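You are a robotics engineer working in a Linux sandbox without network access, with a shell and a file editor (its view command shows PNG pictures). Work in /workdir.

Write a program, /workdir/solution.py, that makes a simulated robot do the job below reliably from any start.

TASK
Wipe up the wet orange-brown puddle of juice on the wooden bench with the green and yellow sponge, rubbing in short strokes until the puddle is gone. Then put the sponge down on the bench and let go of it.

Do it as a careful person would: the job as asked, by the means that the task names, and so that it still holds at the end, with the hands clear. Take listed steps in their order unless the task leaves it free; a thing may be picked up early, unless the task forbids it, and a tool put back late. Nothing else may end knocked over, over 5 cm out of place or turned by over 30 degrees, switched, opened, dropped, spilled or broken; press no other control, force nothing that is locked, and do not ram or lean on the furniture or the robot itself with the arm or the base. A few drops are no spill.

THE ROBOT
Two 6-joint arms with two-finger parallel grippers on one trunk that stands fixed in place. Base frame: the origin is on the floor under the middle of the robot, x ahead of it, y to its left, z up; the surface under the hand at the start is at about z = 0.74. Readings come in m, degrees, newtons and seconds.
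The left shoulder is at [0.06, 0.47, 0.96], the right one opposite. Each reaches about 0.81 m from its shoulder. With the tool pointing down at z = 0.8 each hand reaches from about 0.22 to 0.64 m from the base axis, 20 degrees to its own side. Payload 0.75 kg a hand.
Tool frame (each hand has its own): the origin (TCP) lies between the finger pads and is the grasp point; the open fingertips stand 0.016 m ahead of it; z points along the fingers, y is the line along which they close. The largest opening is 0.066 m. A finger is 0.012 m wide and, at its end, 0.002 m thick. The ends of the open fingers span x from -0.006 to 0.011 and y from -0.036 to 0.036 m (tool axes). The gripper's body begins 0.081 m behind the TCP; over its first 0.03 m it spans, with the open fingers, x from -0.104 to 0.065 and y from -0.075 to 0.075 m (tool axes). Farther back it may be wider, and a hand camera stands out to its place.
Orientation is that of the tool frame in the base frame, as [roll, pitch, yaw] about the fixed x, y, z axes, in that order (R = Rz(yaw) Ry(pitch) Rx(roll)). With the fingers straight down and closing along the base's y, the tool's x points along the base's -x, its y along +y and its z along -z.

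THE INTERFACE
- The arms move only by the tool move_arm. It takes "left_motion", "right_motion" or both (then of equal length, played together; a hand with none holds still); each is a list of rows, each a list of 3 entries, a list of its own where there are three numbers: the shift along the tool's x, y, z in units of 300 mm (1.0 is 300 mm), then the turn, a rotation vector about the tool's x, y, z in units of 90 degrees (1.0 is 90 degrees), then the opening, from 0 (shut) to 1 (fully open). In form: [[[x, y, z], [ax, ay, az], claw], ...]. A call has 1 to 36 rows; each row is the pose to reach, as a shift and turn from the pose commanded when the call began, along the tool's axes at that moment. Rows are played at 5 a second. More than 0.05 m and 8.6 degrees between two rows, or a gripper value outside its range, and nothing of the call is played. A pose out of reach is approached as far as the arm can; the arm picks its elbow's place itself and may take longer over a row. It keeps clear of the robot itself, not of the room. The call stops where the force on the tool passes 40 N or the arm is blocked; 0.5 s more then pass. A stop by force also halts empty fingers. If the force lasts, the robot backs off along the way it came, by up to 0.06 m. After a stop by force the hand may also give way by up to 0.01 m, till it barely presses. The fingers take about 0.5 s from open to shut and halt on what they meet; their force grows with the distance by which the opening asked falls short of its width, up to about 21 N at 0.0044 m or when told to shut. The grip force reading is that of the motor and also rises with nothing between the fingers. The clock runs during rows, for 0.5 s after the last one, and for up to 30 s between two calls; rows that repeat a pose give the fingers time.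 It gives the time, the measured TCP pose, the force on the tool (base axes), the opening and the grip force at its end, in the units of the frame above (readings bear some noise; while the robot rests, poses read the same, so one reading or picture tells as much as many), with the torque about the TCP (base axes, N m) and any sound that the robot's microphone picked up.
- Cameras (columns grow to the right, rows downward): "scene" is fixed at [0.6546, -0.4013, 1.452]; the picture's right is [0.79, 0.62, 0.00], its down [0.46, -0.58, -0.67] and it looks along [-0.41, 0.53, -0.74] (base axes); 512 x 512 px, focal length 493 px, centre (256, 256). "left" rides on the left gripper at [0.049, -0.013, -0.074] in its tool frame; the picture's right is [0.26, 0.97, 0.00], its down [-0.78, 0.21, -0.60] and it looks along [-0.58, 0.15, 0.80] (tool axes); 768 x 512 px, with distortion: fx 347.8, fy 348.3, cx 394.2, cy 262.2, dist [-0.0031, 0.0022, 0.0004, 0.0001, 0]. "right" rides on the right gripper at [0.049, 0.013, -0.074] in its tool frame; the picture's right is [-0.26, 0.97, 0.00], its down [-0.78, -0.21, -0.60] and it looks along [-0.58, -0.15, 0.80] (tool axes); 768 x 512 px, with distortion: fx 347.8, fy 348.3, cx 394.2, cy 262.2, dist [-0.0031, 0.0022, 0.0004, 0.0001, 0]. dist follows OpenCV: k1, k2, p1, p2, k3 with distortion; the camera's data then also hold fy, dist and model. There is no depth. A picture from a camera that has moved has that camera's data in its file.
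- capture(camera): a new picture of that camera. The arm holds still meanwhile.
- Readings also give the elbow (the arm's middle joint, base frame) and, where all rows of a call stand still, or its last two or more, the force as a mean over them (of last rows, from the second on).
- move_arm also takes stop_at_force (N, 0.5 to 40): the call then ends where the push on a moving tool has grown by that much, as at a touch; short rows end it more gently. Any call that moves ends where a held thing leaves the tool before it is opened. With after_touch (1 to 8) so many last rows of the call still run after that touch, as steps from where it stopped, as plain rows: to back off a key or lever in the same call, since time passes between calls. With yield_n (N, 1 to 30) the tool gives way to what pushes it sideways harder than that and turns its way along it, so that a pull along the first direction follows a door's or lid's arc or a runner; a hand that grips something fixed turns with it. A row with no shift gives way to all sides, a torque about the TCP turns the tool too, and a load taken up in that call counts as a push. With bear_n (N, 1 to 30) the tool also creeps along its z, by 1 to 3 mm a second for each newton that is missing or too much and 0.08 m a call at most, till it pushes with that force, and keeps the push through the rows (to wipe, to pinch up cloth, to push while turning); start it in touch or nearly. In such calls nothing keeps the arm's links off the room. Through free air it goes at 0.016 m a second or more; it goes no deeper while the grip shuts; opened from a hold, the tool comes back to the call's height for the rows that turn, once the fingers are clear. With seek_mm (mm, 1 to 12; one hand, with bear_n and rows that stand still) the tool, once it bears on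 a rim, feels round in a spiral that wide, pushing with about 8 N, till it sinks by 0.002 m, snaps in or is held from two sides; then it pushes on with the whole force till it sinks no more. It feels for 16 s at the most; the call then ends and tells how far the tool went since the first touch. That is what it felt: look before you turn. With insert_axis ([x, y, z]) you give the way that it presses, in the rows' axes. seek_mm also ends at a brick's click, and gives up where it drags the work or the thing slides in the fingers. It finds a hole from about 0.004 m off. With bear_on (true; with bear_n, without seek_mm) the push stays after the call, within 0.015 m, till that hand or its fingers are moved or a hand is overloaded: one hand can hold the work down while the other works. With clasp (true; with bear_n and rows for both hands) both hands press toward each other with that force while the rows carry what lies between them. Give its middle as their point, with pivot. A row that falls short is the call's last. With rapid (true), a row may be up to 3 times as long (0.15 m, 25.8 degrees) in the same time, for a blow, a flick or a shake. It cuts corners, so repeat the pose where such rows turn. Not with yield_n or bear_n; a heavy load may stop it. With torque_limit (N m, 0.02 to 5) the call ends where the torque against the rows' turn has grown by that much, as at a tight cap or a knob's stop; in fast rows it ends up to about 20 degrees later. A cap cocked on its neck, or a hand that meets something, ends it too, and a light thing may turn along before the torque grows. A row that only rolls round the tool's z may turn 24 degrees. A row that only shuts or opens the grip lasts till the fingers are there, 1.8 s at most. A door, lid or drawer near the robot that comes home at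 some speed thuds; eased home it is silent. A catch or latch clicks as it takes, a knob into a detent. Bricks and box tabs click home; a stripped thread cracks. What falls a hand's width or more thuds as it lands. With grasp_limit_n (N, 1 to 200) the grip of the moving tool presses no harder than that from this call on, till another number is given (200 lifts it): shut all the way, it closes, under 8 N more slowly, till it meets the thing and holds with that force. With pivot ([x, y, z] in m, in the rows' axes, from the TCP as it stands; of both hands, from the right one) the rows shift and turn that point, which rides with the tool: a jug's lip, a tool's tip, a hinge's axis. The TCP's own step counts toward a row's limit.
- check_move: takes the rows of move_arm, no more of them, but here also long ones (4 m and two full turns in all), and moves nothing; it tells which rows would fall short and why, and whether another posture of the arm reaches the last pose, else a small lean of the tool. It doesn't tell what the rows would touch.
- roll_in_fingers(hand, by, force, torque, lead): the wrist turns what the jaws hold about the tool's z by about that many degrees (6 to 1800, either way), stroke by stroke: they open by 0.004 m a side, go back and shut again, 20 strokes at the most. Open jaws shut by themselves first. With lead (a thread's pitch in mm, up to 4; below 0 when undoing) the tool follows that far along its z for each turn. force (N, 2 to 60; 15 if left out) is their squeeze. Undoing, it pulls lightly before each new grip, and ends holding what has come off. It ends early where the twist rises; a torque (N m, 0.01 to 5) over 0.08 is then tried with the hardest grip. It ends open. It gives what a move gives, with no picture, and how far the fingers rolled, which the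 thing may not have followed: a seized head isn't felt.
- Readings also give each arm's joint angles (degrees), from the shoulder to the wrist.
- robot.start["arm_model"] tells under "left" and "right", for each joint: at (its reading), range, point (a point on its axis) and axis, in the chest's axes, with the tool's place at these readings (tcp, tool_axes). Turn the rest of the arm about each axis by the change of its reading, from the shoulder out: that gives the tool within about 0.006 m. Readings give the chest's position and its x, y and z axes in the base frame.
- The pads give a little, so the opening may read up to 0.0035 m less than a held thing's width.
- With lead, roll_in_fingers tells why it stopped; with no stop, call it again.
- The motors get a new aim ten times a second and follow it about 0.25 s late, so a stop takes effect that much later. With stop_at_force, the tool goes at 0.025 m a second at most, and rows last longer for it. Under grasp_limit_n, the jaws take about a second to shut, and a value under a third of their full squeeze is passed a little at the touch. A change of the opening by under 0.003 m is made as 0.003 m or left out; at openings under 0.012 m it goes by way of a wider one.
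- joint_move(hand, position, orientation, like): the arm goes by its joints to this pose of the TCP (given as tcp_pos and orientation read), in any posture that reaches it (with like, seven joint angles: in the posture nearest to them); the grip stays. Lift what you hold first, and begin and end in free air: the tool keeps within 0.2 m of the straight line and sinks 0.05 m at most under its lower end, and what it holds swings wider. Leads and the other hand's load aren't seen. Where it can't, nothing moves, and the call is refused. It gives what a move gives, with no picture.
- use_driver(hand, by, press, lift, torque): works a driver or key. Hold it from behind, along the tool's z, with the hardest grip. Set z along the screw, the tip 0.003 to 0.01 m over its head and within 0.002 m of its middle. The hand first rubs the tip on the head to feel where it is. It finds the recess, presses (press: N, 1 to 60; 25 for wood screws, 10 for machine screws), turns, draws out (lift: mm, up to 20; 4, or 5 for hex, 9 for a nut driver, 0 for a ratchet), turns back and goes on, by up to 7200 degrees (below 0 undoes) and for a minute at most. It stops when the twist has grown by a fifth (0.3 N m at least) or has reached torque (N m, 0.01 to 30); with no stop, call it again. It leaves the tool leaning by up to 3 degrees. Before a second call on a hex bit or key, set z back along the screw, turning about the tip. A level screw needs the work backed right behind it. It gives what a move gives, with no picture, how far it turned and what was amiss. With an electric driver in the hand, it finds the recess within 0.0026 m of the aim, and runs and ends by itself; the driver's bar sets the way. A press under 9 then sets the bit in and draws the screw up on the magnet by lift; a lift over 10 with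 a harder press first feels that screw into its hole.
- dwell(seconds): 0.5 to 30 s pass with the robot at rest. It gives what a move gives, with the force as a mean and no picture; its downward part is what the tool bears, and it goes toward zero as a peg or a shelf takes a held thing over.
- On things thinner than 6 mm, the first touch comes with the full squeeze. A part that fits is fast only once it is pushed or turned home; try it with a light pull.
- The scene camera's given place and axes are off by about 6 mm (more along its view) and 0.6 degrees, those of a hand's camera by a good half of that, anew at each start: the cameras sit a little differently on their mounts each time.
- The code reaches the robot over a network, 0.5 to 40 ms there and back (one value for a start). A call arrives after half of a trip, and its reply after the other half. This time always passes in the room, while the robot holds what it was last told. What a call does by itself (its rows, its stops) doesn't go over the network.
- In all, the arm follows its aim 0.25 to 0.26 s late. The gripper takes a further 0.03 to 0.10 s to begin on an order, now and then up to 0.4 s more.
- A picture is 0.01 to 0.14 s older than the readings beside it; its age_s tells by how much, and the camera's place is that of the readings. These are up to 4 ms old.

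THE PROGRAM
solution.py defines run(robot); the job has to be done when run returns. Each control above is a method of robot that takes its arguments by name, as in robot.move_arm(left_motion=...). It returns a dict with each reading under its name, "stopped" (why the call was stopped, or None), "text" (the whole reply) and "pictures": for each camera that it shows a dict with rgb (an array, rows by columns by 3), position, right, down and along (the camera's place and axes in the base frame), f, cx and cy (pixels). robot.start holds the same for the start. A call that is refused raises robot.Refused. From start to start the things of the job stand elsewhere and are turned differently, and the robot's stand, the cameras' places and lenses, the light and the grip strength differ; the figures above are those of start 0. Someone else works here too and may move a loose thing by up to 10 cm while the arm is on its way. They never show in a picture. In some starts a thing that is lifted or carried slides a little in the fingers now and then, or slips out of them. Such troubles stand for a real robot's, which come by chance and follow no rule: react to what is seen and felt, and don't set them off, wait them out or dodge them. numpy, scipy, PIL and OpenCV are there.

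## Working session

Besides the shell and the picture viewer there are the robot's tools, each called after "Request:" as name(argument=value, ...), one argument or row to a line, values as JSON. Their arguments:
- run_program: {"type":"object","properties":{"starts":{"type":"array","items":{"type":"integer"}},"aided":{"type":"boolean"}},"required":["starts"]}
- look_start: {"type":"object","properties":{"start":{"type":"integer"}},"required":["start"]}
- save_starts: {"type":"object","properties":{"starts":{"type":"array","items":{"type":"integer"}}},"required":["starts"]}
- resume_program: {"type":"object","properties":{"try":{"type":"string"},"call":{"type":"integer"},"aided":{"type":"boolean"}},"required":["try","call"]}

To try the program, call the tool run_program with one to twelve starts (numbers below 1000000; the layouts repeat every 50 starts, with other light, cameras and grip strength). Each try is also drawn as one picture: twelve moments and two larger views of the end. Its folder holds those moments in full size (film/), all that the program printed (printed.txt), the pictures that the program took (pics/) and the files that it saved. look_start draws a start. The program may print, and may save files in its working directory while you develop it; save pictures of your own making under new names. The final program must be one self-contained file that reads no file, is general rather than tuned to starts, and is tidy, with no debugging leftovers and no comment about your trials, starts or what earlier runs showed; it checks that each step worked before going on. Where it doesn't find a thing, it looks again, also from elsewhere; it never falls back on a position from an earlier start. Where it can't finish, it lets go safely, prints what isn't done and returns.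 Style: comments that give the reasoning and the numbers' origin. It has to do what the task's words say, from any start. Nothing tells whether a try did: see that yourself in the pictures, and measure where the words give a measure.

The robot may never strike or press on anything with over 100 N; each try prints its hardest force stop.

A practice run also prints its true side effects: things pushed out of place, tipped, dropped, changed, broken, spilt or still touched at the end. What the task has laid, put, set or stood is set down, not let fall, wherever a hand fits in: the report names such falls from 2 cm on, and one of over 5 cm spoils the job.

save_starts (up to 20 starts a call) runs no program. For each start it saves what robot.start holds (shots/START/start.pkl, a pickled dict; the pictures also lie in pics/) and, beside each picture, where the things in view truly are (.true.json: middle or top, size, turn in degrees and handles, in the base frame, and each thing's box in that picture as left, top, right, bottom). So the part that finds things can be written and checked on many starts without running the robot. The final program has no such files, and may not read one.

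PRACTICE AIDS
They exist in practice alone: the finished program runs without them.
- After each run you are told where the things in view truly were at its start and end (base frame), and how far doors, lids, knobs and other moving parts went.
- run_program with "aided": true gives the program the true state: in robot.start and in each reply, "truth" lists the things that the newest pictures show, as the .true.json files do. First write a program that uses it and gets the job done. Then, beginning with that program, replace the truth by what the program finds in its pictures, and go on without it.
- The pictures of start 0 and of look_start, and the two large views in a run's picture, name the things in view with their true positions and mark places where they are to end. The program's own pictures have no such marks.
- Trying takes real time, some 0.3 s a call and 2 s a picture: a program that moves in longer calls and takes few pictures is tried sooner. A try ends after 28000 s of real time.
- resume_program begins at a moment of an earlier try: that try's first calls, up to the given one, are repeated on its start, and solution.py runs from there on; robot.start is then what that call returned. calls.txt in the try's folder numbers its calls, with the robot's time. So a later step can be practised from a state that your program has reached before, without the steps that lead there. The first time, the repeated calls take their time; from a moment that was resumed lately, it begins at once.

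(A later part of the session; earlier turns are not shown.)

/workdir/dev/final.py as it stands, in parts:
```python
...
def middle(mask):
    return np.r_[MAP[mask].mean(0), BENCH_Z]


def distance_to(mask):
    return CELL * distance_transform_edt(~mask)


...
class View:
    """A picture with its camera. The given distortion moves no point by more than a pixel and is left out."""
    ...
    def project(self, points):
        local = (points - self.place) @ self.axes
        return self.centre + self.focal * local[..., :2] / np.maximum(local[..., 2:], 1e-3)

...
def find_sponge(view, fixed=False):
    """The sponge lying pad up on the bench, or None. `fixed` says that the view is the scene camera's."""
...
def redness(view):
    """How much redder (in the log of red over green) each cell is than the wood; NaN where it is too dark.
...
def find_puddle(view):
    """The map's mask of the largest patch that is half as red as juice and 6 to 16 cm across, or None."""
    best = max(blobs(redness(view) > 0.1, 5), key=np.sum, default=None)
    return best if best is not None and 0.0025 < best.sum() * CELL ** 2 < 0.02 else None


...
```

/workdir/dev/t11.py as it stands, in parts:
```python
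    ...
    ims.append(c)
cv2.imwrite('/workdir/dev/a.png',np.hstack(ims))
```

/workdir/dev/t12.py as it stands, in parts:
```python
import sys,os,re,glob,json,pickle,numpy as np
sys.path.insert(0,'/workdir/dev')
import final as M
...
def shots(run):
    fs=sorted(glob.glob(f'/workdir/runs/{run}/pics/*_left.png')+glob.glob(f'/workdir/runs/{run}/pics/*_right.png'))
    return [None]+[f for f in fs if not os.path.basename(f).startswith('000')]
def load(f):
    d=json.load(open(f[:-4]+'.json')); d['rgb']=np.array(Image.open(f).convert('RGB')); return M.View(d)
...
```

Request:
run_program(
  starts=[40,41,42,43,44,45,46,47,48,49],
)

```text
start 40: the program ran to its end; ended at 123 s after 109 calls; force stops 0; side effects: none; picture: runs/021_start40/film.png
truly, at the start (base frame, m): sponge middle [0.417, -0.16, 0.756]; work bench top [0.685, 0.32, 0.74], turned -90.0 degrees; right key socket middle [0.445, 0.246, 0.747], slid to -0.0 (shut 0.0, open 0.0); end key socket middle [0.464, 0.247, 0.747], slid to -0.0 (shut 0.0, open 0.0); down key socket middle [0.444, 0.265, 0.747], slid to -0.0 (shut 0.0, open 0.0); page down key socket middle [0.483, 0.248, 0.747], slid to -0.0 (shut 0.0, open 0.0); up key socket middle [0.463, 0.266, 0.747], slid to -0.0 (shut 0.0, open 0.0); page up key socket middle [0.501, 0.249, 0.747], slid to -0.0 (shut 0.0, open 0.0); left key socket middle [0.443, 0.284, 0.747], slid to -0.0 (shut 0.0, open 0.0); home key socket middle [0.52, 0.25, 0.747], slid to -0.0 (shut 0.0, open 0.0); shift key socket middle [0.461, 0.292, 0.747], slid to -0.0 (shut 0.0, open 0.0); ctrl key socket middle [0.442, 0.303, 0.747], slid to -0.0 (shut 0.0, open 0.0); back key socket middle [0.519, 0.278, 0.747], slid to -0.0 (shut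 0.0, open 0.0); fn key socket middle [0.441, 0.322, 0.747], slid to -0.0 (shut 0.0, open 0.0); slash key socket middle [0.46, 0.318, 0.747], slid to -0.0 (shut 0.0, open 0.0); semicolon key socket middle [0.478, 0.328, 0.747], slid to -0.0 (shut 0.0, open 0.0)
truly, at the end (base frame, m): sponge middle [0.304, -0.049, 0.756]; work bench top [0.685, 0.32, 0.74], turned -90.0 degrees; ctrl key socket middle [0.442, 0.303, 0.747], slid to -0.0 (shut 0.0, open 0.0); left key socket middle [0.443, 0.284, 0.747], slid to -0.0 (shut 0.0, open 0.0); down key socket middle [0.444, 0.265, 0.747], slid to -0.0 (shut 0.0, open 0.0); shift key socket middle [0.461, 0.292, 0.747], slid to -0.0 (shut 0.0, open 0.0); half-built keyboard middle [0.475, 0.39, 0.75], turned -87.0 degrees; right key socket middle [0.445, 0.246, 0.747], slid to -0.0 (shut 0.0, open 0.0); quote key socket middle [0.479, 0.309, 0.747], slid to -0.0 (shut 0.0, open 0.0); up key socket middle [0.463, 0.266, 0.747], slid to -0.0 (shut 0.0, open 0.0); enter key socket middle [0.481, 0.278, 0.747], slid to -0.0 (shut 0.0, open 0.0); end key socket middle [0.464, 0.247, 0.747], slid to -0.0 (shut 0.0, open 0.0); close bracket key socket middle [0.499, 0.296, 0.747], slid to -0.0 (shut 0.0, open 0.0); page down key socket middle [0.483, 0.248, 0.747], slid to -0.0 (shut 0.0, open 0.0); backslash key socket middle [0.5, 0.272, 0.747], slid to -0.0 (shut 0.0, open 0.0); equals key socket middle [0.517, 0.307, 0.747], slid to -0.0 (shut 0.0, open 0.0)
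truly, parts that move: right key socket slides from 0 (shut) to 0 (open) mm: -0 at the start, -0 to -0 on the way, -0 at the end; end key socket slides from 0 (shut) to 0 (open) mm: -0 at the start, -0 to -0 on the way, -0 at the end; down key socket slides from 0 (shut) to 0 (open) mm: -0 at the start, -0 to -0 on the way, -0 at the end; page down key socket slides from 0 (shut) to 0 (open) mm: -0 at the start, -0 to -0 on the way, -0 at the end; up key socket slides from 0 (shut) to 0 (open) mm: -0 at the start, -0 to -0 on the way, -0 at the end; page up key socket slides from 0 (shut) to 0 (open) mm: -0 at the start, -0 to -0 on the way, -0 at the end; left key socket slides from 0 (shut) to 0 (open) mm: -0 at the start, -0 to -0 on the way, -0 at the end; home key socket slides from 0 (shut) to 0 (open) mm: -0 at the start, -0 to -0 on the way, -0 at the end

start 41: the program ran to its end; ended at 127 s after 110 calls; force stops 0; side effects: none; picture: runs/021_start41/film.png
truly, at the start (base frame, m): sponge middle [0.399, -0.132, 0.756]; work bench top [0.735, 0.37, 0.74], turned -90.0 degrees; right key socket middle [0.495, 0.296, 0.747], slid to -0.0 (shut 0.0, open 0.0); end key socket middle [0.513, 0.297, 0.747], slid to -0.0 (shut 0.0, open 0.0); page down key socket middle [0.532, 0.298, 0.747], slid to -0.0 (shut 0.0, open 0.0); page up key socket middle [0.551, 0.299, 0.747], slid to -0.0 (shut 0.0, open 0.0); home key socket middle [0.57, 0.3, 0.747], slid to -0.0 (shut 0.0, open 0.0); backslash key socket middle [0.55, 0.322, 0.747], slid to -0.0 (shut 0.0, open 0.0); back key socket middle [0.569, 0.328, 0.747], slid to -0.0 (shut 0.0, open 0.0); alt key socket middle [0.49, 0.391, 0.747], slid to -0.0 (shut 0.0, open 0.0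); switch stem middle [0.486, 0.459, 0.761], slid to -0.0 (shut 0.0, open 0.003); half-built keyboard middle [0.525, 0.44, 0.75], turned -87.0 degrees; red key switch middle [0.648, 0.353, 0.749], turned -85.0 degrees; red key switch middle [0.642, 0.385, 0.749], turned -96.0 degrees; brown key switch middle [0.679, 0.357, 0.749], turned -74.0 degrees; switch tray middle [0.66, 0.39, 0.749], turned -83.0 degrees
truly, at the end (base frame, m): sponge middle [0.305, -0.007, 0.756]; work bench top [0.735, 0.37, 0.74], turned -90.0 degrees; fn key socket middle [0.491, 0.372, 0.747], slid to -0.0 (shut 0.0, open 0.0); ctrl key socket middle [0.492, 0.353, 0.747], slid to -0.0 (shut 0.0, open 0.0); alt key socket middle [0.49, 0.391, 0.747], slid to -0.0 (shut 0.0, open 0.0); left key socket middle [0.493, 0.334, 0.747], slid to -0.0 (shut 0.0, open 0.0); down key socket middle [0.494, 0.315, 0.747], slid to -0.0 (shut 0.0, open 0.0); right key socket middle [0.495, 0.296, 0.747], slid to -0.0 (shut 0.0, open 0.0); slash key socket middle [0.51, 0.368, 0.747], slid to -0.0 (shut 0.0, open 0.0); dot key socket middle [0.509, 0.387, 0.747], slid to -0.0 (shut 0.0, open 0.0); shift key socket middle [0.511, 0.342, 0.747], slid to -0.0 (shut 0.0, open 0.0); up key socket middle [0.512, 0.316, 0.747], slid to -0.0 (shut 0.0, open 0.0); end key socket middle [0.513, 0.297, 0.747], slid to -0.0 (shut 0.0, open 0.0); quote key socket middle [0.529, 0.359, 0.747], slid to -0.0 (shut 0.0, open 0.0); semicolon key socket middle [0.528, 0.378, 0.747], slid to -0.0 (shut 0.0, open 0.0); letter l key socket middle [0.527, 0.397, 0.747], slid to -0.0 (shut 0.0, open 0.0)
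truly, parts that move: right key socket slides from 0 (shut) to 0 (open) mm: -0 at the start, -0 to -0 on the way, -0 at the end; end key socket slides from 0 (shut) to 0 (open) mm: -0 at the start, -0 to -0 on the way, -0 at the end; page down key socket slides from 0 (shut) to 0 (open) mm: -0 at the start, -0 to -0 on the way, -0 at the end; page up key socket slides from 0 (shut) to 0 (open) mm: -0 at the start, -0 to -0 on the way, -0 at the end; home key socket slides from 0 (shut) to 0 (open) mm: -0 at the start, -0 to -0 on the way, -0 at the end; backslash key socket slides from 0 (shut) to 0 (open) mm: -0 at the start, -0 to -0 on the way, -0 at the end; back key socket slides from 0 (shut) to 0 (open) mm: -0 at the start, -0 to -0 on the way, -0 at the end; alt key socket slides from 0 (shut) to 0 (open) mm: -0 at the start, -0 to -0 on the way, -0 at the end

start 42: the program ran to its end; ended at 83 s after 65 calls; force stops 0; side effects: none; picture: runs/021_start42/film.png
truly, at the start (base frame, m): sponge middle [0.486, 0.007, 0.756]; work bench top [0.735, 0.42, 0.74], turned -90.0 degrees; right key socket middle [0.495, 0.346, 0.747], slid to -0.0 (shut 0.0, open 0.0); down key socket middle [0.494, 0.365, 0.747], slid to -0.0 (shut 0.0, open 0.0); end key socket middle [0.514, 0.347, 0.747], slid to -0.0 (shut 0.0, open 0.0); left key socket middle [0.493, 0.384, 0.747], slid to -0.0 (shut 0.0, open 0.0); up key socket middle [0.513, 0.366, 0.747], slid to -0.0 (shut 0.0, open 0.0); ctrl key socket middle [0.492, 0.403, 0.747], slid to -0.0 (shut 0.0, open 0.0); page down key socket middle [0.533, 0.348, 0.747], slid to -0.0 (shut 0.0, open 0.0); shift key socket middle [0.511, 0.392, 0.747], slid to -0.0 (shut 0.0, open 0.0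); fn key socket middle [0.491, 0.422, 0.747], slid to -0.0 (shut 0.0, open 0.0); enter key socket middle [0.531, 0.378, 0.747], slid to -0.0 (shut 0.0, open 0.0); page up key socket middle [0.552, 0.349, 0.747], slid to -0.0 (shut 0.0, open 0.0); slash key socket middle [0.51, 0.418, 0.747], slid to -0.0 (shut 0.0, open 0.0); backslash key socket middle [0.55, 0.372, 0.747], slid to -0.0 (shut 0.0, open 0.0); alt key socket middle [0.49, 0.44, 0.747], slid to -0.0 (shut 0.0, open 0.0)
truly, at the end (base frame, m): sponge middle [0.305, -0.004, 0.756]; work bench top [0.735, 0.42, 0.74], turned -90.0 degrees; down key socket middle [0.494, 0.365, 0.747], slid to -0.0 (shut 0.0, open 0.0); left key socket middle [0.493, 0.384, 0.747], slid to -0.0 (shut 0.0, open 0.0); right key socket middle [0.495, 0.346, 0.747], slid to -0.0 (shut 0.0, open 0.0); ctrl key socket middle [0.492, 0.403, 0.747], slid to -0.0 (shut 0.0, open 0.0); up key socket middle [0.513, 0.366, 0.747], slid to -0.0 (shut 0.0, open 0.0); end key socket middle [0.514, 0.347, 0.747], slid to -0.0 (shut 0.0, open 0.0); shift key socket middle [0.511, 0.392, 0.747], slid to -0.0 (shut 0.0, open 0.0); slash key socket middle [0.51, 0.418, 0.747], slid to -0.0 (shut 0.0, open 0.0); enter key socket middle [0.531, 0.378, 0.747], slid to -0.0 (shut 0.0, open 0.0); page down key socket middle [0.533, 0.348, 0.747], slid to -0.0 (shut 0.0, open 0.0); quote key socket middle [0.529, 0.409, 0.747], slid to -0.0 (shut 0.0, open 0.0); backslash key socket middle [0.55, 0.372, 0.747], slid to -0.0 (shut 0.0, open 0.0); page up key socket middle [0.552, 0.349, 0.747], slid to -0.0 (shut 0.0, open 0.0); close bracket key socket middle [0.549, 0.396, 0.747], slid to -0.0 (shut 0.0, open 0.0)
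truly, parts that move: right key socket slides from 0 (shut) to 0 (open) mm: -0 at the start, -0 to -0 on the way, -0 at the end; down key socket slides from 0 (shut) to 0 (open) mm: -0 at the start, -0 to -0 on the way, -0 at the end; end key socket slides from 0 (shut) to 0 (open) mm: -0 at the start, -0 to -0 on the way, -0 at the end; left key socket slides from 0 (shut) to 0 (open) mm: -0 at the start, -0 to -0 on the way, -0 at the end; up key socket slides from 0 (shut) to 0 (open) mm: -0 at the start, -0 to -0 on the way, -0 at the end; ctrl key socket slides from 0 (shut) to 0 (open) mm: -0 at the start, -0 to -0 on the way, -0 at the end; page down key socket slides from 0 (shut) to 0 (open) mm: -0 at the start, -0 to -0 on the way, -0 at the end; shift key socket slides from 0 (shut) to 0 (open) mm: -0 at the start, -0 to -0 on the way, -0 at the end

start 43: the program ran to its end; ended at 86 s after 67 calls; force stops 0; side effects: none; picture: runs/021_start43/film.png
truly, at the start (base frame, m): sponge middle [0.281, -0.071, 0.756]; work bench top [0.735, 0.32, 0.74], turned -90.0 degrees; right key socket middle [0.495, 0.246, 0.747], slid to -0.0 (shut 0.0, open 0.0); down key socket middle [0.494, 0.265, 0.747], slid to -0.0 (shut 0.0, open 0.0); end key socket middle [0.513, 0.247, 0.747], slid to -0.0 (shut 0.0, open 0.0); left key socket middle [0.493, 0.284, 0.747], slid to -0.0 (shut 0.0, open 0.0); up key socket middle [0.512, 0.266, 0.747], slid to -0.0 (shut 0.0, open 0.0); ctrl key socket middle [0.492, 0.303, 0.747], slid to -0.0 (shut 0.0, open 0.0); page down key socket middle [0.532, 0.248, 0.747], slid to -0.0 (shut 0.0, open 0.0); shift key socket middle [0.511, 0.292, 0.747], slid to -0.0 (shut 0.0, open 0.0); enter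 key socket middle [0.531, 0.279, 0.747], slid to -0.0 (shut 0.0, open 0.0); page up key socket middle [0.551, 0.249, 0.747], slid to -0.0 (shut 0.0, open 0.0); slash key socket middle [0.51, 0.318, 0.747], slid to -0.0 (shut 0.0, open 0.0); backslash key socket middle [0.55, 0.272, 0.747], slid to -0.0 (shut 0.0, open 0.0); quote key socket middle [0.529, 0.309, 0.747], slid to -0.0 (shut 0.0, open 0.0); home key socket middle [0.57, 0.25, 0.747], slid to -0.0 (shut 0.0, open 0.0)
truly, at the end (base frame, m): sponge middle [0.307, -0.005, 0.756]; left key socket middle [0.493, 0.284, 0.747], slid to -0.0 (shut 0.0, open 0.0); down key socket middle [0.494, 0.265, 0.747], slid to -0.0 (shut 0.0, open 0.0); shift key socket middle [0.511, 0.292, 0.747], slid to -0.0 (shut 0.0, open 0.0); right key socket middle [0.495, 0.246, 0.747], slid to -0.0 (shut 0.0, open 0.0); half-built keyboard middle [0.525, 0.39, 0.75], turned -87.0 degrees; up key socket middle [0.512, 0.266, 0.747], slid to -0.0 (shut 0.0, open 0.0); end key socket middle [0.513, 0.247, 0.747], slid to -0.0 (shut 0.0, open 0.0); enter key socket middle [0.531, 0.279, 0.747], slid to -0.0 (shut 0.0, open 0.0); close bracket key socket middle [0.549, 0.296, 0.747], slid to -0.0 (shut 0.0, open 0.0); page down key socket middle [0.532, 0.248, 0.747], slid to -0.0 (shut 0.0, open 0.0); backslash key socket middle [0.55, 0.272, 0.747], slid to -0.0 (shut 0.0, open 0.0); page up key socket middle [0.551, 0.249, 0.747], slid to -0.0 (shut 0.0, open 0.0); back key socket middle [0.569, 0.278, 0.747], slid to -0.0 (shut 0.0, open 0.0); home key socket middle [0.57, 0.25, 0.747], slid to -0.0 (shut 0.0, open 0.0); red key switch middle [0.648, 0.303, 0.749], turned -85.0 degrees
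truly, parts that move: right key socket slides from 0 (shut) to 0 (open) mm: -0 at the start, -0 to -0 on the way, -0 at the end; down key socket slides from 0 (shut) to 0 (open) mm: -0 at the start, -0 to -0 on the way, -0 at the end; end key socket slides from 0 (shut) to 0 (open) mm: -0 at the start, -0 to -0 on the way, -0 at the end; left key socket slides from 0 (shut) to 0 (open) mm: -0 at the start, -0 to -0 on the way, -0 at the end; up key socket slides from 0 (shut) to 0 (open) mm: -0 at the start, -0 to -0 on the way, -0 at the end; ctrl key socket slides from 0 (shut) to 0 (open) mm: -0 at the start, -0 to -0 on the way, -0 at the end; page down key socket slides from 0 (shut) to 0 (open) mm: -0 at the start, -0 to -0 on the way, -0 at the end; shift key socket slides from 0 (shut) to 0 (open) mm: -0 at the start, -0 to -0 on the way, -0 at the end

start 44: the program ran to its end; ended at 80 s after 63 calls; force stops 0; side effects: none; picture: runs/021_start44/film.png
truly, at the start (base frame, m): sponge middle [0.345, 0.051, 0.756]; work bench top [0.735, 0.42, 0.74], turned -90.0 degrees; right key socket middle [0.495, 0.346, 0.747], slid to -0.0 (shut 0.0, open 0.0); down key socket middle [0.494, 0.365, 0.747], slid to -0.0 (shut 0.0, open 0.0); end key socket middle [0.513, 0.347, 0.747], slid to -0.0 (shut 0.0, open 0.0); left key socket middle [0.493, 0.384, 0.747], slid to -0.0 (shut 0.0, open 0.0); up key socket middle [0.512, 0.366, 0.747], slid to -0.0 (shut 0.0, open 0.0); ctrl key socket middle [0.492, 0.403, 0.747], slid to -0.0 (shut 0.0, open 0.0); page down key socket middle [0.532, 0.348, 0.747], slid to -0.0 (shut 0.0, open 0.0); shift key socket middle [0.511, 0.392, 0.747], slid to -0.0 (shut 0.0, open 0.0); fn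 key socket middle [0.491, 0.422, 0.747], slid to -0.0 (shut 0.0, open 0.0); enter key socket middle [0.531, 0.379, 0.747], slid to -0.0 (shut 0.0, open 0.0); page up key socket middle [0.551, 0.349, 0.747], slid to -0.0 (shut 0.0, open 0.0); slash key socket middle [0.51, 0.418, 0.747], slid to -0.0 (shut 0.0, open 0.0); alt key socket middle [0.49, 0.441, 0.747], slid to -0.0 (shut 0.0, open 0.0); backslash key socket middle [0.55, 0.372, 0.747], slid to -0.0 (shut 0.0, open 0.0)
truly, at the end (base frame, m): sponge middle [0.294, -0.011, 0.756]; work bench top [0.735, 0.42, 0.74], turned -90.0 degrees; down key socket middle [0.494, 0.365, 0.747], slid to -0.0 (shut 0.0, open 0.0); left key socket middle [0.493, 0.384, 0.747], slid to -0.0 (shut 0.0, open 0.0); right key socket middle [0.495, 0.346, 0.747], slid to -0.0 (shut 0.0, open 0.0); ctrl key socket middle [0.492, 0.403, 0.747], slid to -0.0 (shut 0.0, open 0.0); up key socket middle [0.512, 0.366, 0.747], slid to -0.0 (shut 0.0, open 0.0); end key socket middle [0.513, 0.347, 0.747], slid to -0.0 (shut 0.0, open 0.0); shift key socket middle [0.511, 0.392, 0.747], slid to -0.0 (shut 0.0, open 0.0); enter key socket middle [0.531, 0.379, 0.747], slid to -0.0 (shut 0.0, open 0.0); page down key socket middle [0.532, 0.348, 0.747], slid to -0.0 (shut 0.0, open 0.0); quote key socket middle [0.529, 0.409, 0.747], slid to -0.0 (shut 0.0, open 0.0); backslash key socket middle [0.55, 0.372, 0.747], slid to -0.0 (shut 0.0, open 0.0); page up key socket middle [0.551, 0.349, 0.747], slid to -0.0 (shut 0.0, open 0.0); close bracket key socket middle [0.549, 0.396, 0.747], slid to -0.0 (shut 0.0, open 0.0); half-built keyboard middle [0.525, 0.49, 0.75], turned -87.0 degrees
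truly, parts that move: right key socket slides from 0 (shut) to 0 (open) mm: -0 at the start, -0 to -0 on the way, -0 at the end; down key socket slides from 0 (shut) to 0 (open) mm: -0 at the start, -0 to -0 on the way, -0 at the end; end key socket slides from 0 (shut) to 0 (open) mm: -0 at the start, -0 to -0 on the way, -0 at the end; left key socket slides from 0 (shut) to 0 (open) mm: -0 at the start, -0 to -0 on the way, -0 at the end; up key socket slides from 0 (shut) to 0 (open) mm: -0 at the start, -0 to -0 on the way, -0 at the end; ctrl key socket slides from 0 (shut) to 0 (open) mm: -0 at the start, -0 to -0 on the way, -0 at the end; page down key socket slides from 0 (shut) to 0 (open) mm: -0 at the start, -0 to -0 on the way, -0 at the end; shift key socket slides from 0 (shut) to 0 (open) mm: -0 at the start, -0 to -0 on the way, -0 at the end

start 45: the program ran to its end; ended at 126 s after 108 calls; force stops 0; side effects: none; picture: runs/021_start45/film.png
truly, at the start (base frame, m): sponge middle [0.471, -0.163, 0.756]; work bench top [0.735, 0.32, 0.74], turned -90.0 degrees; right key socket middle [0.495, 0.246, 0.747], slid to -0.0 (shut 0.0, open 0.0); end key socket middle [0.514, 0.247, 0.747], slid to -0.0 (shut 0.0, open 0.0); up key socket middle [0.513, 0.266, 0.747], slid to -0.0 (shut 0.0, open 0.0); page down key socket middle [0.533, 0.248, 0.747], slid to -0.0 (shut 0.0, open 0.0); page up key socket middle [0.551, 0.249, 0.747], slid to -0.0 (shut 0.0, open 0.0); enter key socket middle [0.531, 0.278, 0.747], slid to -0.0 (shut 0.0, open 0.0); backslash key socket middle [0.55, 0.272, 0.747], slid to -0.0 (shut 0.0, open 0.0); home key socket middle [0.57, 0.25, 0.747], slid to -0.0 (shut 0.0, open 0.0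); close bracket key socket middle [0.549, 0.296, 0.747], slid to -0.0 (shut 0.0, open 0.0); back key socket middle [0.569, 0.278, 0.747], slid to -0.0 (shut 0.0, open 0.0); equals key socket middle [0.567, 0.306, 0.747], slid to -0.0 (shut 0.0, open 0.0)
truly, at the end (base frame, m): sponge middle [0.302, -0.017, 0.756]; work bench top [0.735, 0.32, 0.74], turned -90.0 degrees; ctrl key socket middle [0.492, 0.303, 0.747], slid to -0.0 (shut 0.0, open 0.0); left key socket middle [0.493, 0.284, 0.747], slid to -0.0 (shut 0.0, open 0.0); down key socket middle [0.494, 0.265, 0.747], slid to -0.0 (shut 0.0, open 0.0); shift key socket middle [0.511, 0.292, 0.747], slid to -0.0 (shut 0.0, open 0.0); right key socket middle [0.495, 0.246, 0.747], slid to -0.0 (shut 0.0, open 0.0); letter keycap middle [0.521, 0.461, 0.768], turned -90.0 degrees; half-built keyboard middle [0.525, 0.39, 0.75], turned -87.0 degrees; up key socket middle [0.513, 0.266, 0.747], slid to -0.0 (shut 0.0, open 0.0); quote key socket middle [0.529, 0.309, 0.747], slid to -0.0 (shut 0.0, open 0.0); letter keycap middle [0.52, 0.48, 0.768], turned -90.0 degrees; end key socket middle [0.514, 0.247, 0.747], slid to -0.0 (shut 0.0, open 0.0); enter key socket middle [0.531, 0.278, 0.747], slid to -0.0 (shut 0.0, open 0.0); letter keycap middle [0.519, 0.499, 0.768], turned -90.0 degrees; letter keycap middle [0.54, 0.467, 0.768], turned -90.0 degrees
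truly, parts that move: right key socket slides from 0 (shut) to 0 (open) mm: -0 at the start, -0 to -0 on the way, -0 at the end; end key socket slides from 0 (shut) to 0 (open) mm: -0 at the start, -0 to -0 on the way, -0 at the end; up key socket slides from 0 (shut) to 0 (open) mm: -0 at the start, -0 to -0 on the way, -0 at the end; page down key socket slides from 0 (shut) to 0 (open) mm: -0 at the start, -0 to -0 on the way, -0 at the end; page up key socket slides from 0 (shut) to 0 (open) mm: -0 at the start, -0 to -0 on the way, -0 at the end; enter key socket slides from 0 (shut) to 0 (open) mm: -0 at the start, -0 to -0 on the way, -0 at the end; backslash key socket slides from 0 (shut) to 0 (open) mm: -0 at the start, -0 to -0 on the way, -0 at the end; home key socket slides from 0 (shut) to 0 (open) mm: -0 at the start, -0 to -0 on the way, -0 at the end

start 46: the program ran to its end; ended at 121 s after 106 calls; force stops 0; side effects: none; picture: runs/021_start46/film.png
truly, at the start (base frame, m): sponge middle [0.347, -0.212, 0.756]; work bench top [0.685, 0.37, 0.74], turned -90.0 degrees; right key socket middle [0.445, 0.296, 0.747], slid to -0.0 (shut 0.0, open 0.0); end key socket middle [0.464, 0.297, 0.747], slid to -0.0 (shut 0.0, open 0.0); page down key socket middle [0.483, 0.298, 0.747], slid to -0.0 (shut 0.0, open 0.0); down key socket middle [0.444, 0.315, 0.747], slid to -0.0 (shut 0.0, open 0.0); up key socket middle [0.463, 0.316, 0.747], slid to -0.0 (shut 0.0, open 0.0); page up key socket middle [0.501, 0.299, 0.747], slid to -0.0 (shut 0.0, open 0.0); left key socket middle [0.443, 0.334, 0.747], slid to -0.0 (shut 0.0, open 0.0); home key socket middle [0.52, 0.3, 0.747], slid to -0.0 (shut 0.0, open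 0.0); enter key socket middle [0.481, 0.328, 0.747], slid to -0.0 (shut 0.0, open 0.0); backslash key socket middle [0.5, 0.322, 0.747], slid to -0.0 (shut 0.0, open 0.0); shift key socket middle [0.461, 0.342, 0.747], slid to -0.0 (shut 0.0, open 0.0); ctrl key socket middle [0.442, 0.353, 0.747], slid to -0.0 (shut 0.0, open 0.0); back key socket middle [0.519, 0.328, 0.747], slid to -0.0 (shut 0.0, open 0.0); close bracket key socket middle [0.499, 0.346, 0.747], slid to -0.0 (shut 0.0, open 0.0)
truly, at the end (base frame, m): sponge middle [0.306, -0.003, 0.756]; work bench top [0.685, 0.37, 0.74], turned -90.0 degrees; ctrl key socket middle [0.442, 0.353, 0.747], slid to -0.0 (shut 0.0, open 0.0); left key socket middle [0.443, 0.334, 0.747], slid to -0.0 (shut 0.0, open 0.0); down key socket middle [0.444, 0.315, 0.747], slid to -0.0 (shut 0.0, open 0.0); slash key socket middle [0.46, 0.368, 0.747], slid to -0.0 (shut 0.0, open 0.0); right key socket middle [0.445, 0.296, 0.747], slid to -0.0 (shut 0.0, open 0.0); shift key socket middle [0.461, 0.342, 0.747], slid to -0.0 (shut 0.0, open 0.0); up key socket middle [0.463, 0.316, 0.747], slid to -0.0 (shut 0.0, open 0.0); end key socket middle [0.464, 0.297, 0.747], slid to -0.0 (shut 0.0, open 0.0); semicolon key socket middle [0.478, 0.378, 0.747], slid to -0.0 (shut 0.0, open 0.0); quote key socket middle [0.479, 0.359, 0.747], slid to -0.0 (shut 0.0, open 0.0); enter key socket middle [0.481, 0.328, 0.747], slid to -0.0 (shut 0.0, open 0.0); page down key socket middle [0.483, 0.298, 0.747], slid to -0.0 (shut 0.0, open 0.0); half-built keyboard middle [0.475, 0.44, 0.75], turned -87.0 degrees; open bracket key socket middle [0.498, 0.365, 0.747], slid to -0.0 (shut 0.0, open 0.0)
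truly, parts that move: right key socket slides from 0 (shut) to 0 (open) mm: -0 at the start, -0 to -0 on the way, -0 at the end; end key socket slides from 0 (shut) to 0 (open) mm: -0 at the start, -0 to -0 on the way, -0 at the end; page down key socket slides from 0 (shut) to 0 (open) mm: -0 at the start, -0 to -0 on the way, -0 at the end; down key socket slides from 0 (shut) to 0 (open) mm: -0 at the start, -0 to -0 on the way, -0 at the end; up key socket slides from 0 (shut) to 0 (open) mm: -0 at the start, -0 to -0 on the way, -0 at the end; page up key socket slides from 0 (shut) to 0 (open) mm: -0 at the start, -0 to -0 on the way, -0 at the end; left key socket slides from 0 (shut) to 0 (open) mm: -0 at the start, -0 to -0 on the way, -0 at the end; home key socket slides from 0 (shut) to 0 (open) mm: -0 at the start, -0 to -0 on the way, -0 at the end

start 47: the program ran to its end; ended at 125 s after 108 calls; force stops 0; side effects: none; picture: runs/021_start47/film.png
truly, at the start (base frame, m): sponge middle [0.374, -0.092, 0.756]; work bench top [0.685, 0.37, 0.74], turned -90.0 degrees; right key socket middle [0.445, 0.296, 0.747], slid to -0.0 (shut 0.0, open 0.0); down key socket middle [0.444, 0.315, 0.747], slid to -0.0 (shut 0.0, open 0.0); end key socket middle [0.464, 0.297, 0.747], slid to -0.0 (shut 0.0, open 0.0); up key socket middle [0.463, 0.316, 0.747], slid to -0.0 (shut 0.0, open 0.0); left key socket middle [0.443, 0.334, 0.747], slid to -0.0 (shut 0.0, open 0.0); page down key socket middle [0.483, 0.298, 0.747], slid to -0.0 (shut 0.0, open 0.0); page up key socket middle [0.501, 0.299, 0.747], slid to -0.0 (shut 0.0, open 0.0); enter key socket middle [0.481, 0.328, 0.747], slid to -0.0 (shut 0.0, open 0.0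); backslash key socket middle [0.5, 0.322, 0.747], slid to -0.0 (shut 0.0, open 0.0); home key socket middle [0.52, 0.3, 0.747], slid to -0.0 (shut 0.0, open 0.0); dish cloth middle [0.711, -0.261, 0.741], its own corners [[0.556, -0.102, 0.741], [0.553, -0.405, 0.742], [0.857, -0.413, 0.741], [0.859, -0.111, 0.743]], 100% lying open; close bracket key socket middle [0.499, 0.346, 0.747], slid to -0.0 (shut 0.0, open 0.0); alt key socket middle [0.44, 0.39, 0.747], slid to -0.0 (shut 0.0, open 0.0); back key socket middle [0.519, 0.328, 0.747], slid to -0.0 (shut 0.0, open 0.0)
truly, at the end (base frame, m): sponge middle [0.304, -0.003, 0.756]; work bench top [0.685, 0.37, 0.74], turned -90.0 degrees; ctrl key socket middle [0.442, 0.353, 0.747], slid to -0.0 (shut 0.0, open 0.0); left key socket middle [0.443, 0.334, 0.747], slid to -0.0 (shut 0.0, open 0.0); down key socket middle [0.444, 0.315, 0.747], slid to -0.0 (shut 0.0, open 0.0); right key socket middle [0.445, 0.296, 0.747], slid to -0.0 (shut 0.0, open 0.0); shift key socket middle [0.461, 0.342, 0.747], slid to -0.0 (shut 0.0, open 0.0); up key socket middle [0.463, 0.316, 0.747], slid to -0.0 (shut 0.0, open 0.0); end key socket middle [0.464, 0.297, 0.747], slid to -0.0 (shut 0.0, open 0.0); quote key socket middle [0.479, 0.359, 0.747], slid to -0.0 (shut 0.0, open 0.0); enter key socket middle [0.481, 0.328, 0.747], slid to -0.0 (shut 0.0, open 0.0); page down key socket middle [0.483, 0.298, 0.747], slid to -0.0 (shut 0.0, open 0.0); half-built keyboard middle [0.475, 0.44, 0.75], turned -87.0 degrees; close bracket key socket middle [0.499, 0.346, 0.747], slid to -0.0 (shut 0.0, open 0.0); backslash key socket middle [0.5, 0.322, 0.747], slid to -0.0 (shut 0.0, open 0.0); page up key socket middle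 [0.501, 0.299, 0.747], slid to -0.0 (shut 0.0, open 0.0)
truly, parts that move: right key socket slides from 0 (shut) to 0 (open) mm: -0 at the start, -0 to -0 on the way, -0 at the end; down key socket slides from 0 (shut) to 0 (open) mm: -0 at the start, -0 to -0 on the way, -0 at the end; end key socket slides from 0 (shut) to 0 (open) mm: -0 at the start, -0 to -0 on the way, -0 at the end; up key socket slides from 0 (shut) to 0 (open) mm: -0 at the start, -0 to -0 on the way, -0 at the end; left key socket slides from 0 (shut) to 0 (open) mm: -0 at the start, -0 to -0 on the way, -0 at the end; page down key socket slides from 0 (shut) to 0 (open) mm: -0 at the start, -0 to -0 on the way, -0 at the end; page up key socket slides from 0 (shut) to 0 (open) mm: -0 at the start, -0 to -0 on the way, -0 at the end; enter key socket slides from 0 (shut) to 0 (open) mm: -0 at the start, -0 to -0 on the way, -0 at the end

start 48: the program ran to its end; ended at 123 s after 109 calls; force stops 0; side effects: none; picture: runs/021_start48/film.png
truly, at the start (base frame, m): sponge middle [0.431, -0.088, 0.756]; work bench top [0.685, 0.37, 0.74], turned -90.0 degrees; right key socket middle [0.445, 0.296, 0.747], slid to -0.0 (shut 0.0, open 0.0); down key socket middle [0.444, 0.315, 0.747], slid to -0.0 (shut 0.0, open 0.0); end key socket middle [0.463, 0.297, 0.747], slid to -0.0 (shut 0.0, open 0.0); left key socket middle [0.443, 0.334, 0.747], slid to -0.0 (shut 0.0, open 0.0); up key socket middle [0.462, 0.316, 0.747], slid to -0.0 (shut 0.0, open 0.0); page down key socket middle [0.482, 0.298, 0.747], slid to -0.0 (shut 0.0, open 0.0); page up key socket middle [0.501, 0.299, 0.747], slid to -0.0 (shut 0.0, open 0.0); enter key socket middle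 [0.481, 0.329, 0.747], slid to -0.0 (shut 0.0, open 0.0); backslash key socket middle [0.5, 0.322, 0.747], slid to -0.0 (shut 0.0, open 0.0); home key socket middle [0.52, 0.3, 0.747], slid to -0.0 (shut 0.0, open 0.0); close bracket key socket middle [0.499, 0.346, 0.747], slid to -0.0 (shut 0.0, open 0.0); back key socket middle [0.519, 0.328, 0.747], slid to -0.0 (shut 0.0, open 0.0); dish cloth middle [0.711, -0.261, 0.741], its own corners [[0.556, -0.102, 0.741], [0.553, -0.405, 0.742], [0.857, -0.413, 0.741], [0.859, -0.111, 0.743]], 100% lying open; equals key socket middle [0.517, 0.357, 0.747], slid to -0.0 (shut 0.0, open 0.0)
truly, at the end (base frame, m): sponge middle [0.304, -0.001, 0.756]; work bench top [0.685, 0.37, 0.74], turned -90.0 degrees; ctrl key socket middle [0.442, 0.353, 0.747], slid to -0.0 (shut 0.0, open 0.0); left key socket middle [0.443, 0.334, 0.747], slid to -0.0 (shut 0.0, open 0.0); down key socket middle [0.444, 0.315, 0.747], slid to -0.0 (shut 0.0, open 0.0); right key socket middle [0.445, 0.296, 0.747], slid to -0.0 (shut 0.0, open 0.0); shift key socket middle [0.461, 0.342, 0.747], slid to -0.0 (shut 0.0, open 0.0); up key socket middle [0.462, 0.316, 0.747], slid to -0.0 (shut 0.0, open 0.0); end key socket middle [0.463, 0.297, 0.747], slid to -0.0 (shut 0.0, open 0.0); quote key socket middle [0.479, 0.359, 0.747], slid to -0.0 (shut 0.0, open 0.0); enter key socket middle [0.481, 0.329, 0.747], slid to -0.0 (shut 0.0, open 0.0); page down key socket middle [0.482, 0.298, 0.747], slid to -0.0 (shut 0.0, open 0.0); half-built keyboard middle [0.475, 0.44, 0.75], turned -87.0 degrees; open bracket key socket middle [0.498, 0.365, 0.747], slid to -0.0 (shut 0.0, open 0.0); close bracket key socket middle [0.499, 0.346, 0.747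], slid to -0.0 (shut 0.0, open 0.0); backslash key socket middle [0.5, 0.322, 0.747], slid to -0.0 (shut 0.0, open 0.0)
truly, parts that move: right key socket slides from 0 (shut) to 0 (open) mm: -0 at the start, -0 to -0 on the way, -0 at the end; down key socket slides from 0 (shut) to 0 (open) mm: -0 at the start, -0 to -0 on the way, -0 at the end; end key socket slides from 0 (shut) to 0 (open) mm: -0 at the start, -0 to -0 on the way, -0 at the end; left key socket slides from 0 (shut) to 0 (open) mm: -0 at the start, -0 to -0 on the way, -0 at the end; up key socket slides from 0 (shut) to 0 (open) mm: -0 at the start, -0 to -0 on the way, -0 at the end; page down key socket slides from 0 (shut) to 0 (open) mm: -0 at the start, -0 to -0 on the way, -0 at the end; page up key socket slides from 0 (shut) to 0 (open) mm: -0 at the start, -0 to -0 on the way, -0 at the end; enter key socket slides from 0 (shut) to 0 (open) mm: -0 at the start, -0 to -0 on the way, -0 at the end

start 49: the program ran to its end; ended at 82 s after 65 calls; force stops 0; side effects: none; picture: runs/021_start49/film.png
truly, at the start (base frame, m): sponge middle [0.354, -0.055, 0.756]; work bench top [0.685, 0.32, 0.74], turned -90.0 degrees; right key socket middle [0.445, 0.246, 0.747], slid to -0.0 (shut 0.0, open 0.0); down key socket middle [0.444, 0.265, 0.747], slid to -0.0 (shut 0.0, open 0.0); end key socket middle [0.463, 0.247, 0.747], slid to -0.0 (shut 0.0, open 0.0); left key socket middle [0.443, 0.284, 0.747], slid to -0.0 (shut 0.0, open 0.0); up key socket middle [0.462, 0.266, 0.747], slid to -0.0 (shut 0.0, open 0.0); page down key socket middle [0.482, 0.248, 0.747], slid to -0.0 (shut 0.0, open 0.0); ctrl key socket middle [0.442, 0.303, 0.747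], slid to -0.0 (shut 0.0, open 0.0); shift key socket middle [0.461, 0.292, 0.747], slid to -0.0 (shut 0.0, open 0.0); enter key socket middle [0.481, 0.279, 0.747], slid to -0.0 (shut 0.0, open 0.0); page up key socket middle [0.501, 0.249, 0.747], slid to -0.0 (shut 0.0, open 0.0); fn key socket middle [0.441, 0.322, 0.747], slid to -0.0 (shut 0.0, open 0.0); backslash key socket middle [0.5, 0.272, 0.747], slid to -0.0 (shut 0.0, open 0.0); slash key socket middle [0.46, 0.318, 0.747], slid to -0.0 (shut 0.0, open 0.0); home key socket middle [0.52, 0.25, 0.747], slid to -0.0 (shut 0.0, open 0.0)
truly, at the end (base frame, m): sponge middle [0.303, -0.043, 0.756]; work bench top [0.685, 0.32, 0.74], turned -90.0 degrees; left key socket middle [0.443, 0.284, 0.747], slid to -0.0 (shut 0.0, open 0.0); down key socket middle [0.444, 0.265, 0.747], slid to -0.0 (shut 0.0, open 0.0); shift key socket middle [0.461, 0.292, 0.747], slid to -0.0 (shut 0.0, open 0.0); half-built keyboard middle [0.475, 0.39, 0.75], turned -87.0 degrees; semicolon key socket middle [0.478, 0.328, 0.747], slid to -0.0 (shut 0.0, open 0.0); quote key socket middle [0.479, 0.309, 0.747], slid to -0.0 (shut 0.0, open 0.0); right key socket middle [0.445, 0.246, 0.747], slid to -0.0 (shut 0.0, open 0.0); up key socket middle [0.462, 0.266, 0.747], slid to -0.0 (shut 0.0, open 0.0); enter key socket middle [0.481, 0.279, 0.747], slid to -0.0 (shut 0.0, open 0.0); end key socket middle [0.463, 0.247, 0.747], slid to -0.0 (shut 0.0, open 0.0); open bracket key socket middle [0.498, 0.315, 0.747], slid to -0.0 (shut 0.0, open 0.0); close bracket key socket middle [0.499, 0.296, 0.747], slid to -0.0 (shut 0.0, open 0.0); page down key socket middle [0.482, 0.248, 0.747], slid to -0.0 (shut 0.0, open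 0.0); minus key socket middle [0.516, 0.326, 0.747], slid to -0.0 (shut 0.0, open 0.0)
truly, parts that move: right key socket slides from 0 (shut) to 0 (open) mm: -0 at the start, -0 to -0 on the way, -0 at the end; down key socket slides from 0 (shut) to 0 (open) mm: -0 at the start, -0 to -0 on the way, -0 at the end; end key socket slides from 0 (shut) to 0 (open) mm: -0 at the start, -0 to -0 on the way, -0 at the end; left key socket slides from 0 (shut) to 0 (open) mm: -0 at the start, -0 to -0 on the way, -0 at the end; up key socket slides from 0 (shut) to 0 (open) mm: -0 at the start, -0 to -0 on the way, -0 at the end; page down key socket slides from 0 (shut) to 0 (open) mm: -0 at the start, -0 to -0 on the way, -0 at the end; ctrl key socket slides from 0 (shut) to 0 (open) mm: -0 at the start, -0 to -0 on the way, -0 at the end; shift key socket slides from 0 (shut) to 0 (open) mm: -0 at the start, -0 to -0 on the way, -0 at the end
```

```bash
cd /workdir && cat runs/021_*/printed.txt | wc -c; cat > dev/t14.py <<'E'
import sys,glob,json; sys.path.insert(0,'/workdir/dev')
from final import *
def V(f):
    d=json.load(open(f[:-4]+'.json')); d=d.get('camera',d) if isinstance(d.get('camera'),dict) else d
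    d['rgb']=cv2.imread(f)[...,::-1]; return View(d)
rows=[];sc=[]
for d in sorted(glob.glob('runs/021_*')):
    L=sorted(glob.glob(d+'/pics/*_left.png'))[1:]; S=sorted(glob.glob(d+'/pics/*_scene.png'))
    a,b,s0,s1=V(L[0]),V(L[-1]),V(S[0]),V(S[-1])
    m,ms=find_puddle(a),find_puddle(s0); ra,rb=redness(a),redness(b); near=distance_to(m)<0.03
    sp=find_sponge(s1,True)
    print(d[-7:],'before %d mm2, redness %.2f'%(m.sum()*4,np.nanmedian(ra[m])),'| after: max %.3f in puddle, mean %.3f, cells>0.05 within 3 cm %d, hidden %.2f'%(np.nanmax(rb[m]),np.nanmean(rb[m]),(rb[near]>0.05).sum(),np.isnan(rb[m]).mean()),
          '| scene max %.3f'%np.nanmax(redness(s1)[ms]),'| sponge flat',sp is not None)
    def crop(v):
        u=a.project(middle(m)).astype(int); im=cv2.copyMakeBorder(v.rgb[...,::-1].astype(np.uint8),150,150,150,150,0)
        return cv2.resize(im[u[1]+50:u[1]+250,u[0]+50:u[0]+250],(160,160))
    t=np.hstack([np.vstack([crop(a),crop(b)]),cv2.resize(s1.rgb[100:460,100:460,::-1].astype(np.uint8),(320,320))])
    t=(255*(t/255.)**0.8).astype(np.uint8); cv2.putText(t,d[-2:],(170,30),0,0.9,(255,255,255),2); rows.append(t)
rows+=[0*rows[0]]*(-len(rows)%3)
cv2.imwrite('dev/a.png',np.vstack([np.hstack(rows[i:i+3]) for i in range(0,len(rows),3)]))
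E
python3 dev/t14.py; cmp solution.py runs/021_start40/solution.py && echo same
```

```text
0
start40 before 4972 mm2, redness 0.20 | after: max 0.028 in puddle, mean 0.003, cells>0.05 within 3 cm 0, hidden 0.00 | scene max 0.036 | sponge flat True
start41 before 5216 mm2, redness 0.20 | after: max 0.028 in puddle, mean 0.001, cells>0.05 within 3 cm 0, hidden 0.00 | scene max 0.031 | sponge flat True
start42 before 5368 mm2, redness 0.20 | after: max 0.030 in puddle, mean 0.003, cells>0.05 within 3 cm 0, hidden 0.00 | scene max 0.040 | sponge flat True
start43 before 5100 mm2, redness 0.20 | after: max 0.028 in puddle, mean 0.005, cells>0.05 within 3 cm 0, hidden 0.00 | scene max 0.008 | sponge flat True
start44 before 4972 mm2, redness 0.19 | after: max 0.026 in puddle, mean -0.000, cells>0.05 within 3 cm 0, hidden 0.00 | scene max 0.025 | sponge flat True
start45 before 5136 mm2, redness 0.20 | after: max 0.030 in puddle, mean 0.002, cells>0.05 within 3 cm 0, hidden 0.00 | scene max 0.036 | sponge flat True
start46 before 5120 mm2, redness 0.20 | after: max 0.028 in puddle, mean 0.003, cells>0.05 within 3 cm 0, hidden 0.00 | scene max 0.033 | sponge flat True
start47 before 5108 mm2, redness 0.20 | after: max 0.027 in puddle, mean 0.003, cells>0.05 within 3 cm 0, hidden 0.00 | scene max 0.007 | sponge flat True
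start48 before 5332 mm2, redness 0.20 | after: max 0.025 in puddle, mean -0.004, cells>0.05 within 3 cm 0, hidden 0.00 | scene max 0.026 | sponge flat True
start49 before 5684 mm2, redness 0.19 | after: max 0.029 in puddle, mean 0.002, cells>0.05 within 3 cm 0, hidden 0.00 | scene max 0.025 | sponge flat True
same
```

View /workdir/dev/a.png

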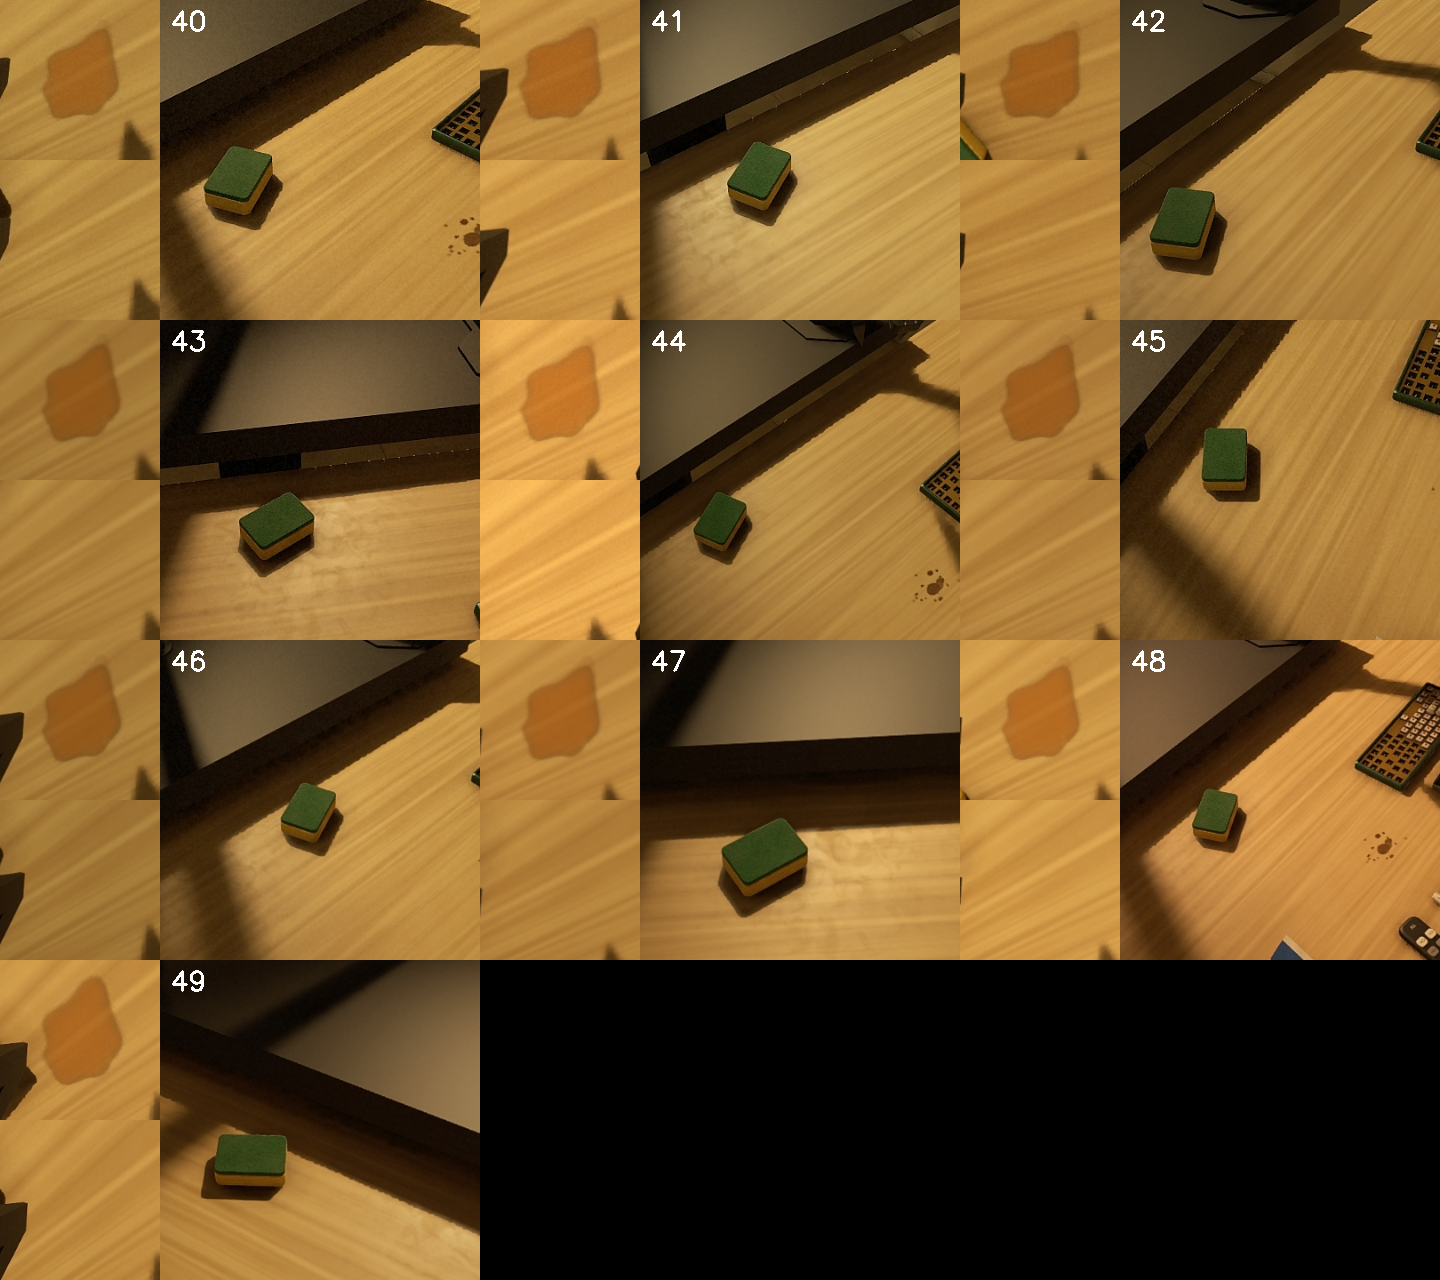

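```bash
cd /workdir && sed -n 20,34p runs/021_start40/calls.txt | cut -c1-220; for d in runs/021_*; do echo "$d calls $(wc -l < $d/calls.txt) stops $(grep -ci 'stop' $d/calls.txt) left-tool $(grep -ci 'left the tool' $d/calls.txt) thud $(grep -ci 'thud' $d/calls.txt) scene-pics $(ls $d/pics/*scene.png | wc -l) left $(ls $d/pics/*left.png | wc -l) right $(ls $d/pics/*right.png | wc -l)"; done; python3 - <<'E'
import cv2,numpy as np
cv2.imwrite('dev/a.png',np.hstack([cv2.imread(f'runs/021_start{k}/pics/000_scene.png') for k in (40,44,48)]))
E
cmp solution.py dev/final.py
```

```text
20 18.1 s move_arm
21 18.1 s capture
22 19.3 s move_arm
23 19.3 s capture
24 20.4 s move_arm
25 20.4 s capture
26 22.2 s move_arm
27 22.2 s capture
28 23.6 s move_arm
29 24.9 s move_arm
30 26.0 s move_arm
31 27.1 s move_arm
32 29.5 s move_arm
33 30.4 s move_arm
34 31.7 s move_arm
runs/021_start40 calls 109 stops 0 left-tool 0 thud 0 scene-pics 3 left 19 right 18
runs/021_start41 calls 110 stops 0 left-tool 0 thud 0 scene-pics 3 left 20 right 17
runs/021_start42 calls 65 stops 0 left-tool 0 thud 0 scene-pics 3 left 19 right 1
runs/021_start43 calls 67 stops 0 left-tool 0 thud 0 scene-pics 3 left 20 right 1
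runs/021_start44 calls 63 stops 0 left-tool 0 thud 0 scene-pics 3 left 19 right 1
runs/021_start45 calls 108 stops 0 left-tool 0 thud 0 scene-pics 3 left 19 right 17
runs/021_start46 calls 106 stops 0 left-tool 0 thud 0 scene-pics 3 left 19 right 17
runs/021_start47 calls 108 stops 0 left-tool 0 thud 0 scene-pics 3 left 19 right 17
runs/021_start48 calls 109 stops 0 left-tool 0 thud 0 scene-pics 3 left 19 right 18
runs/021_start49 calls 65 stops 0 left-tool 0 thud 0 scene-pics 3 left 19 right 1
```

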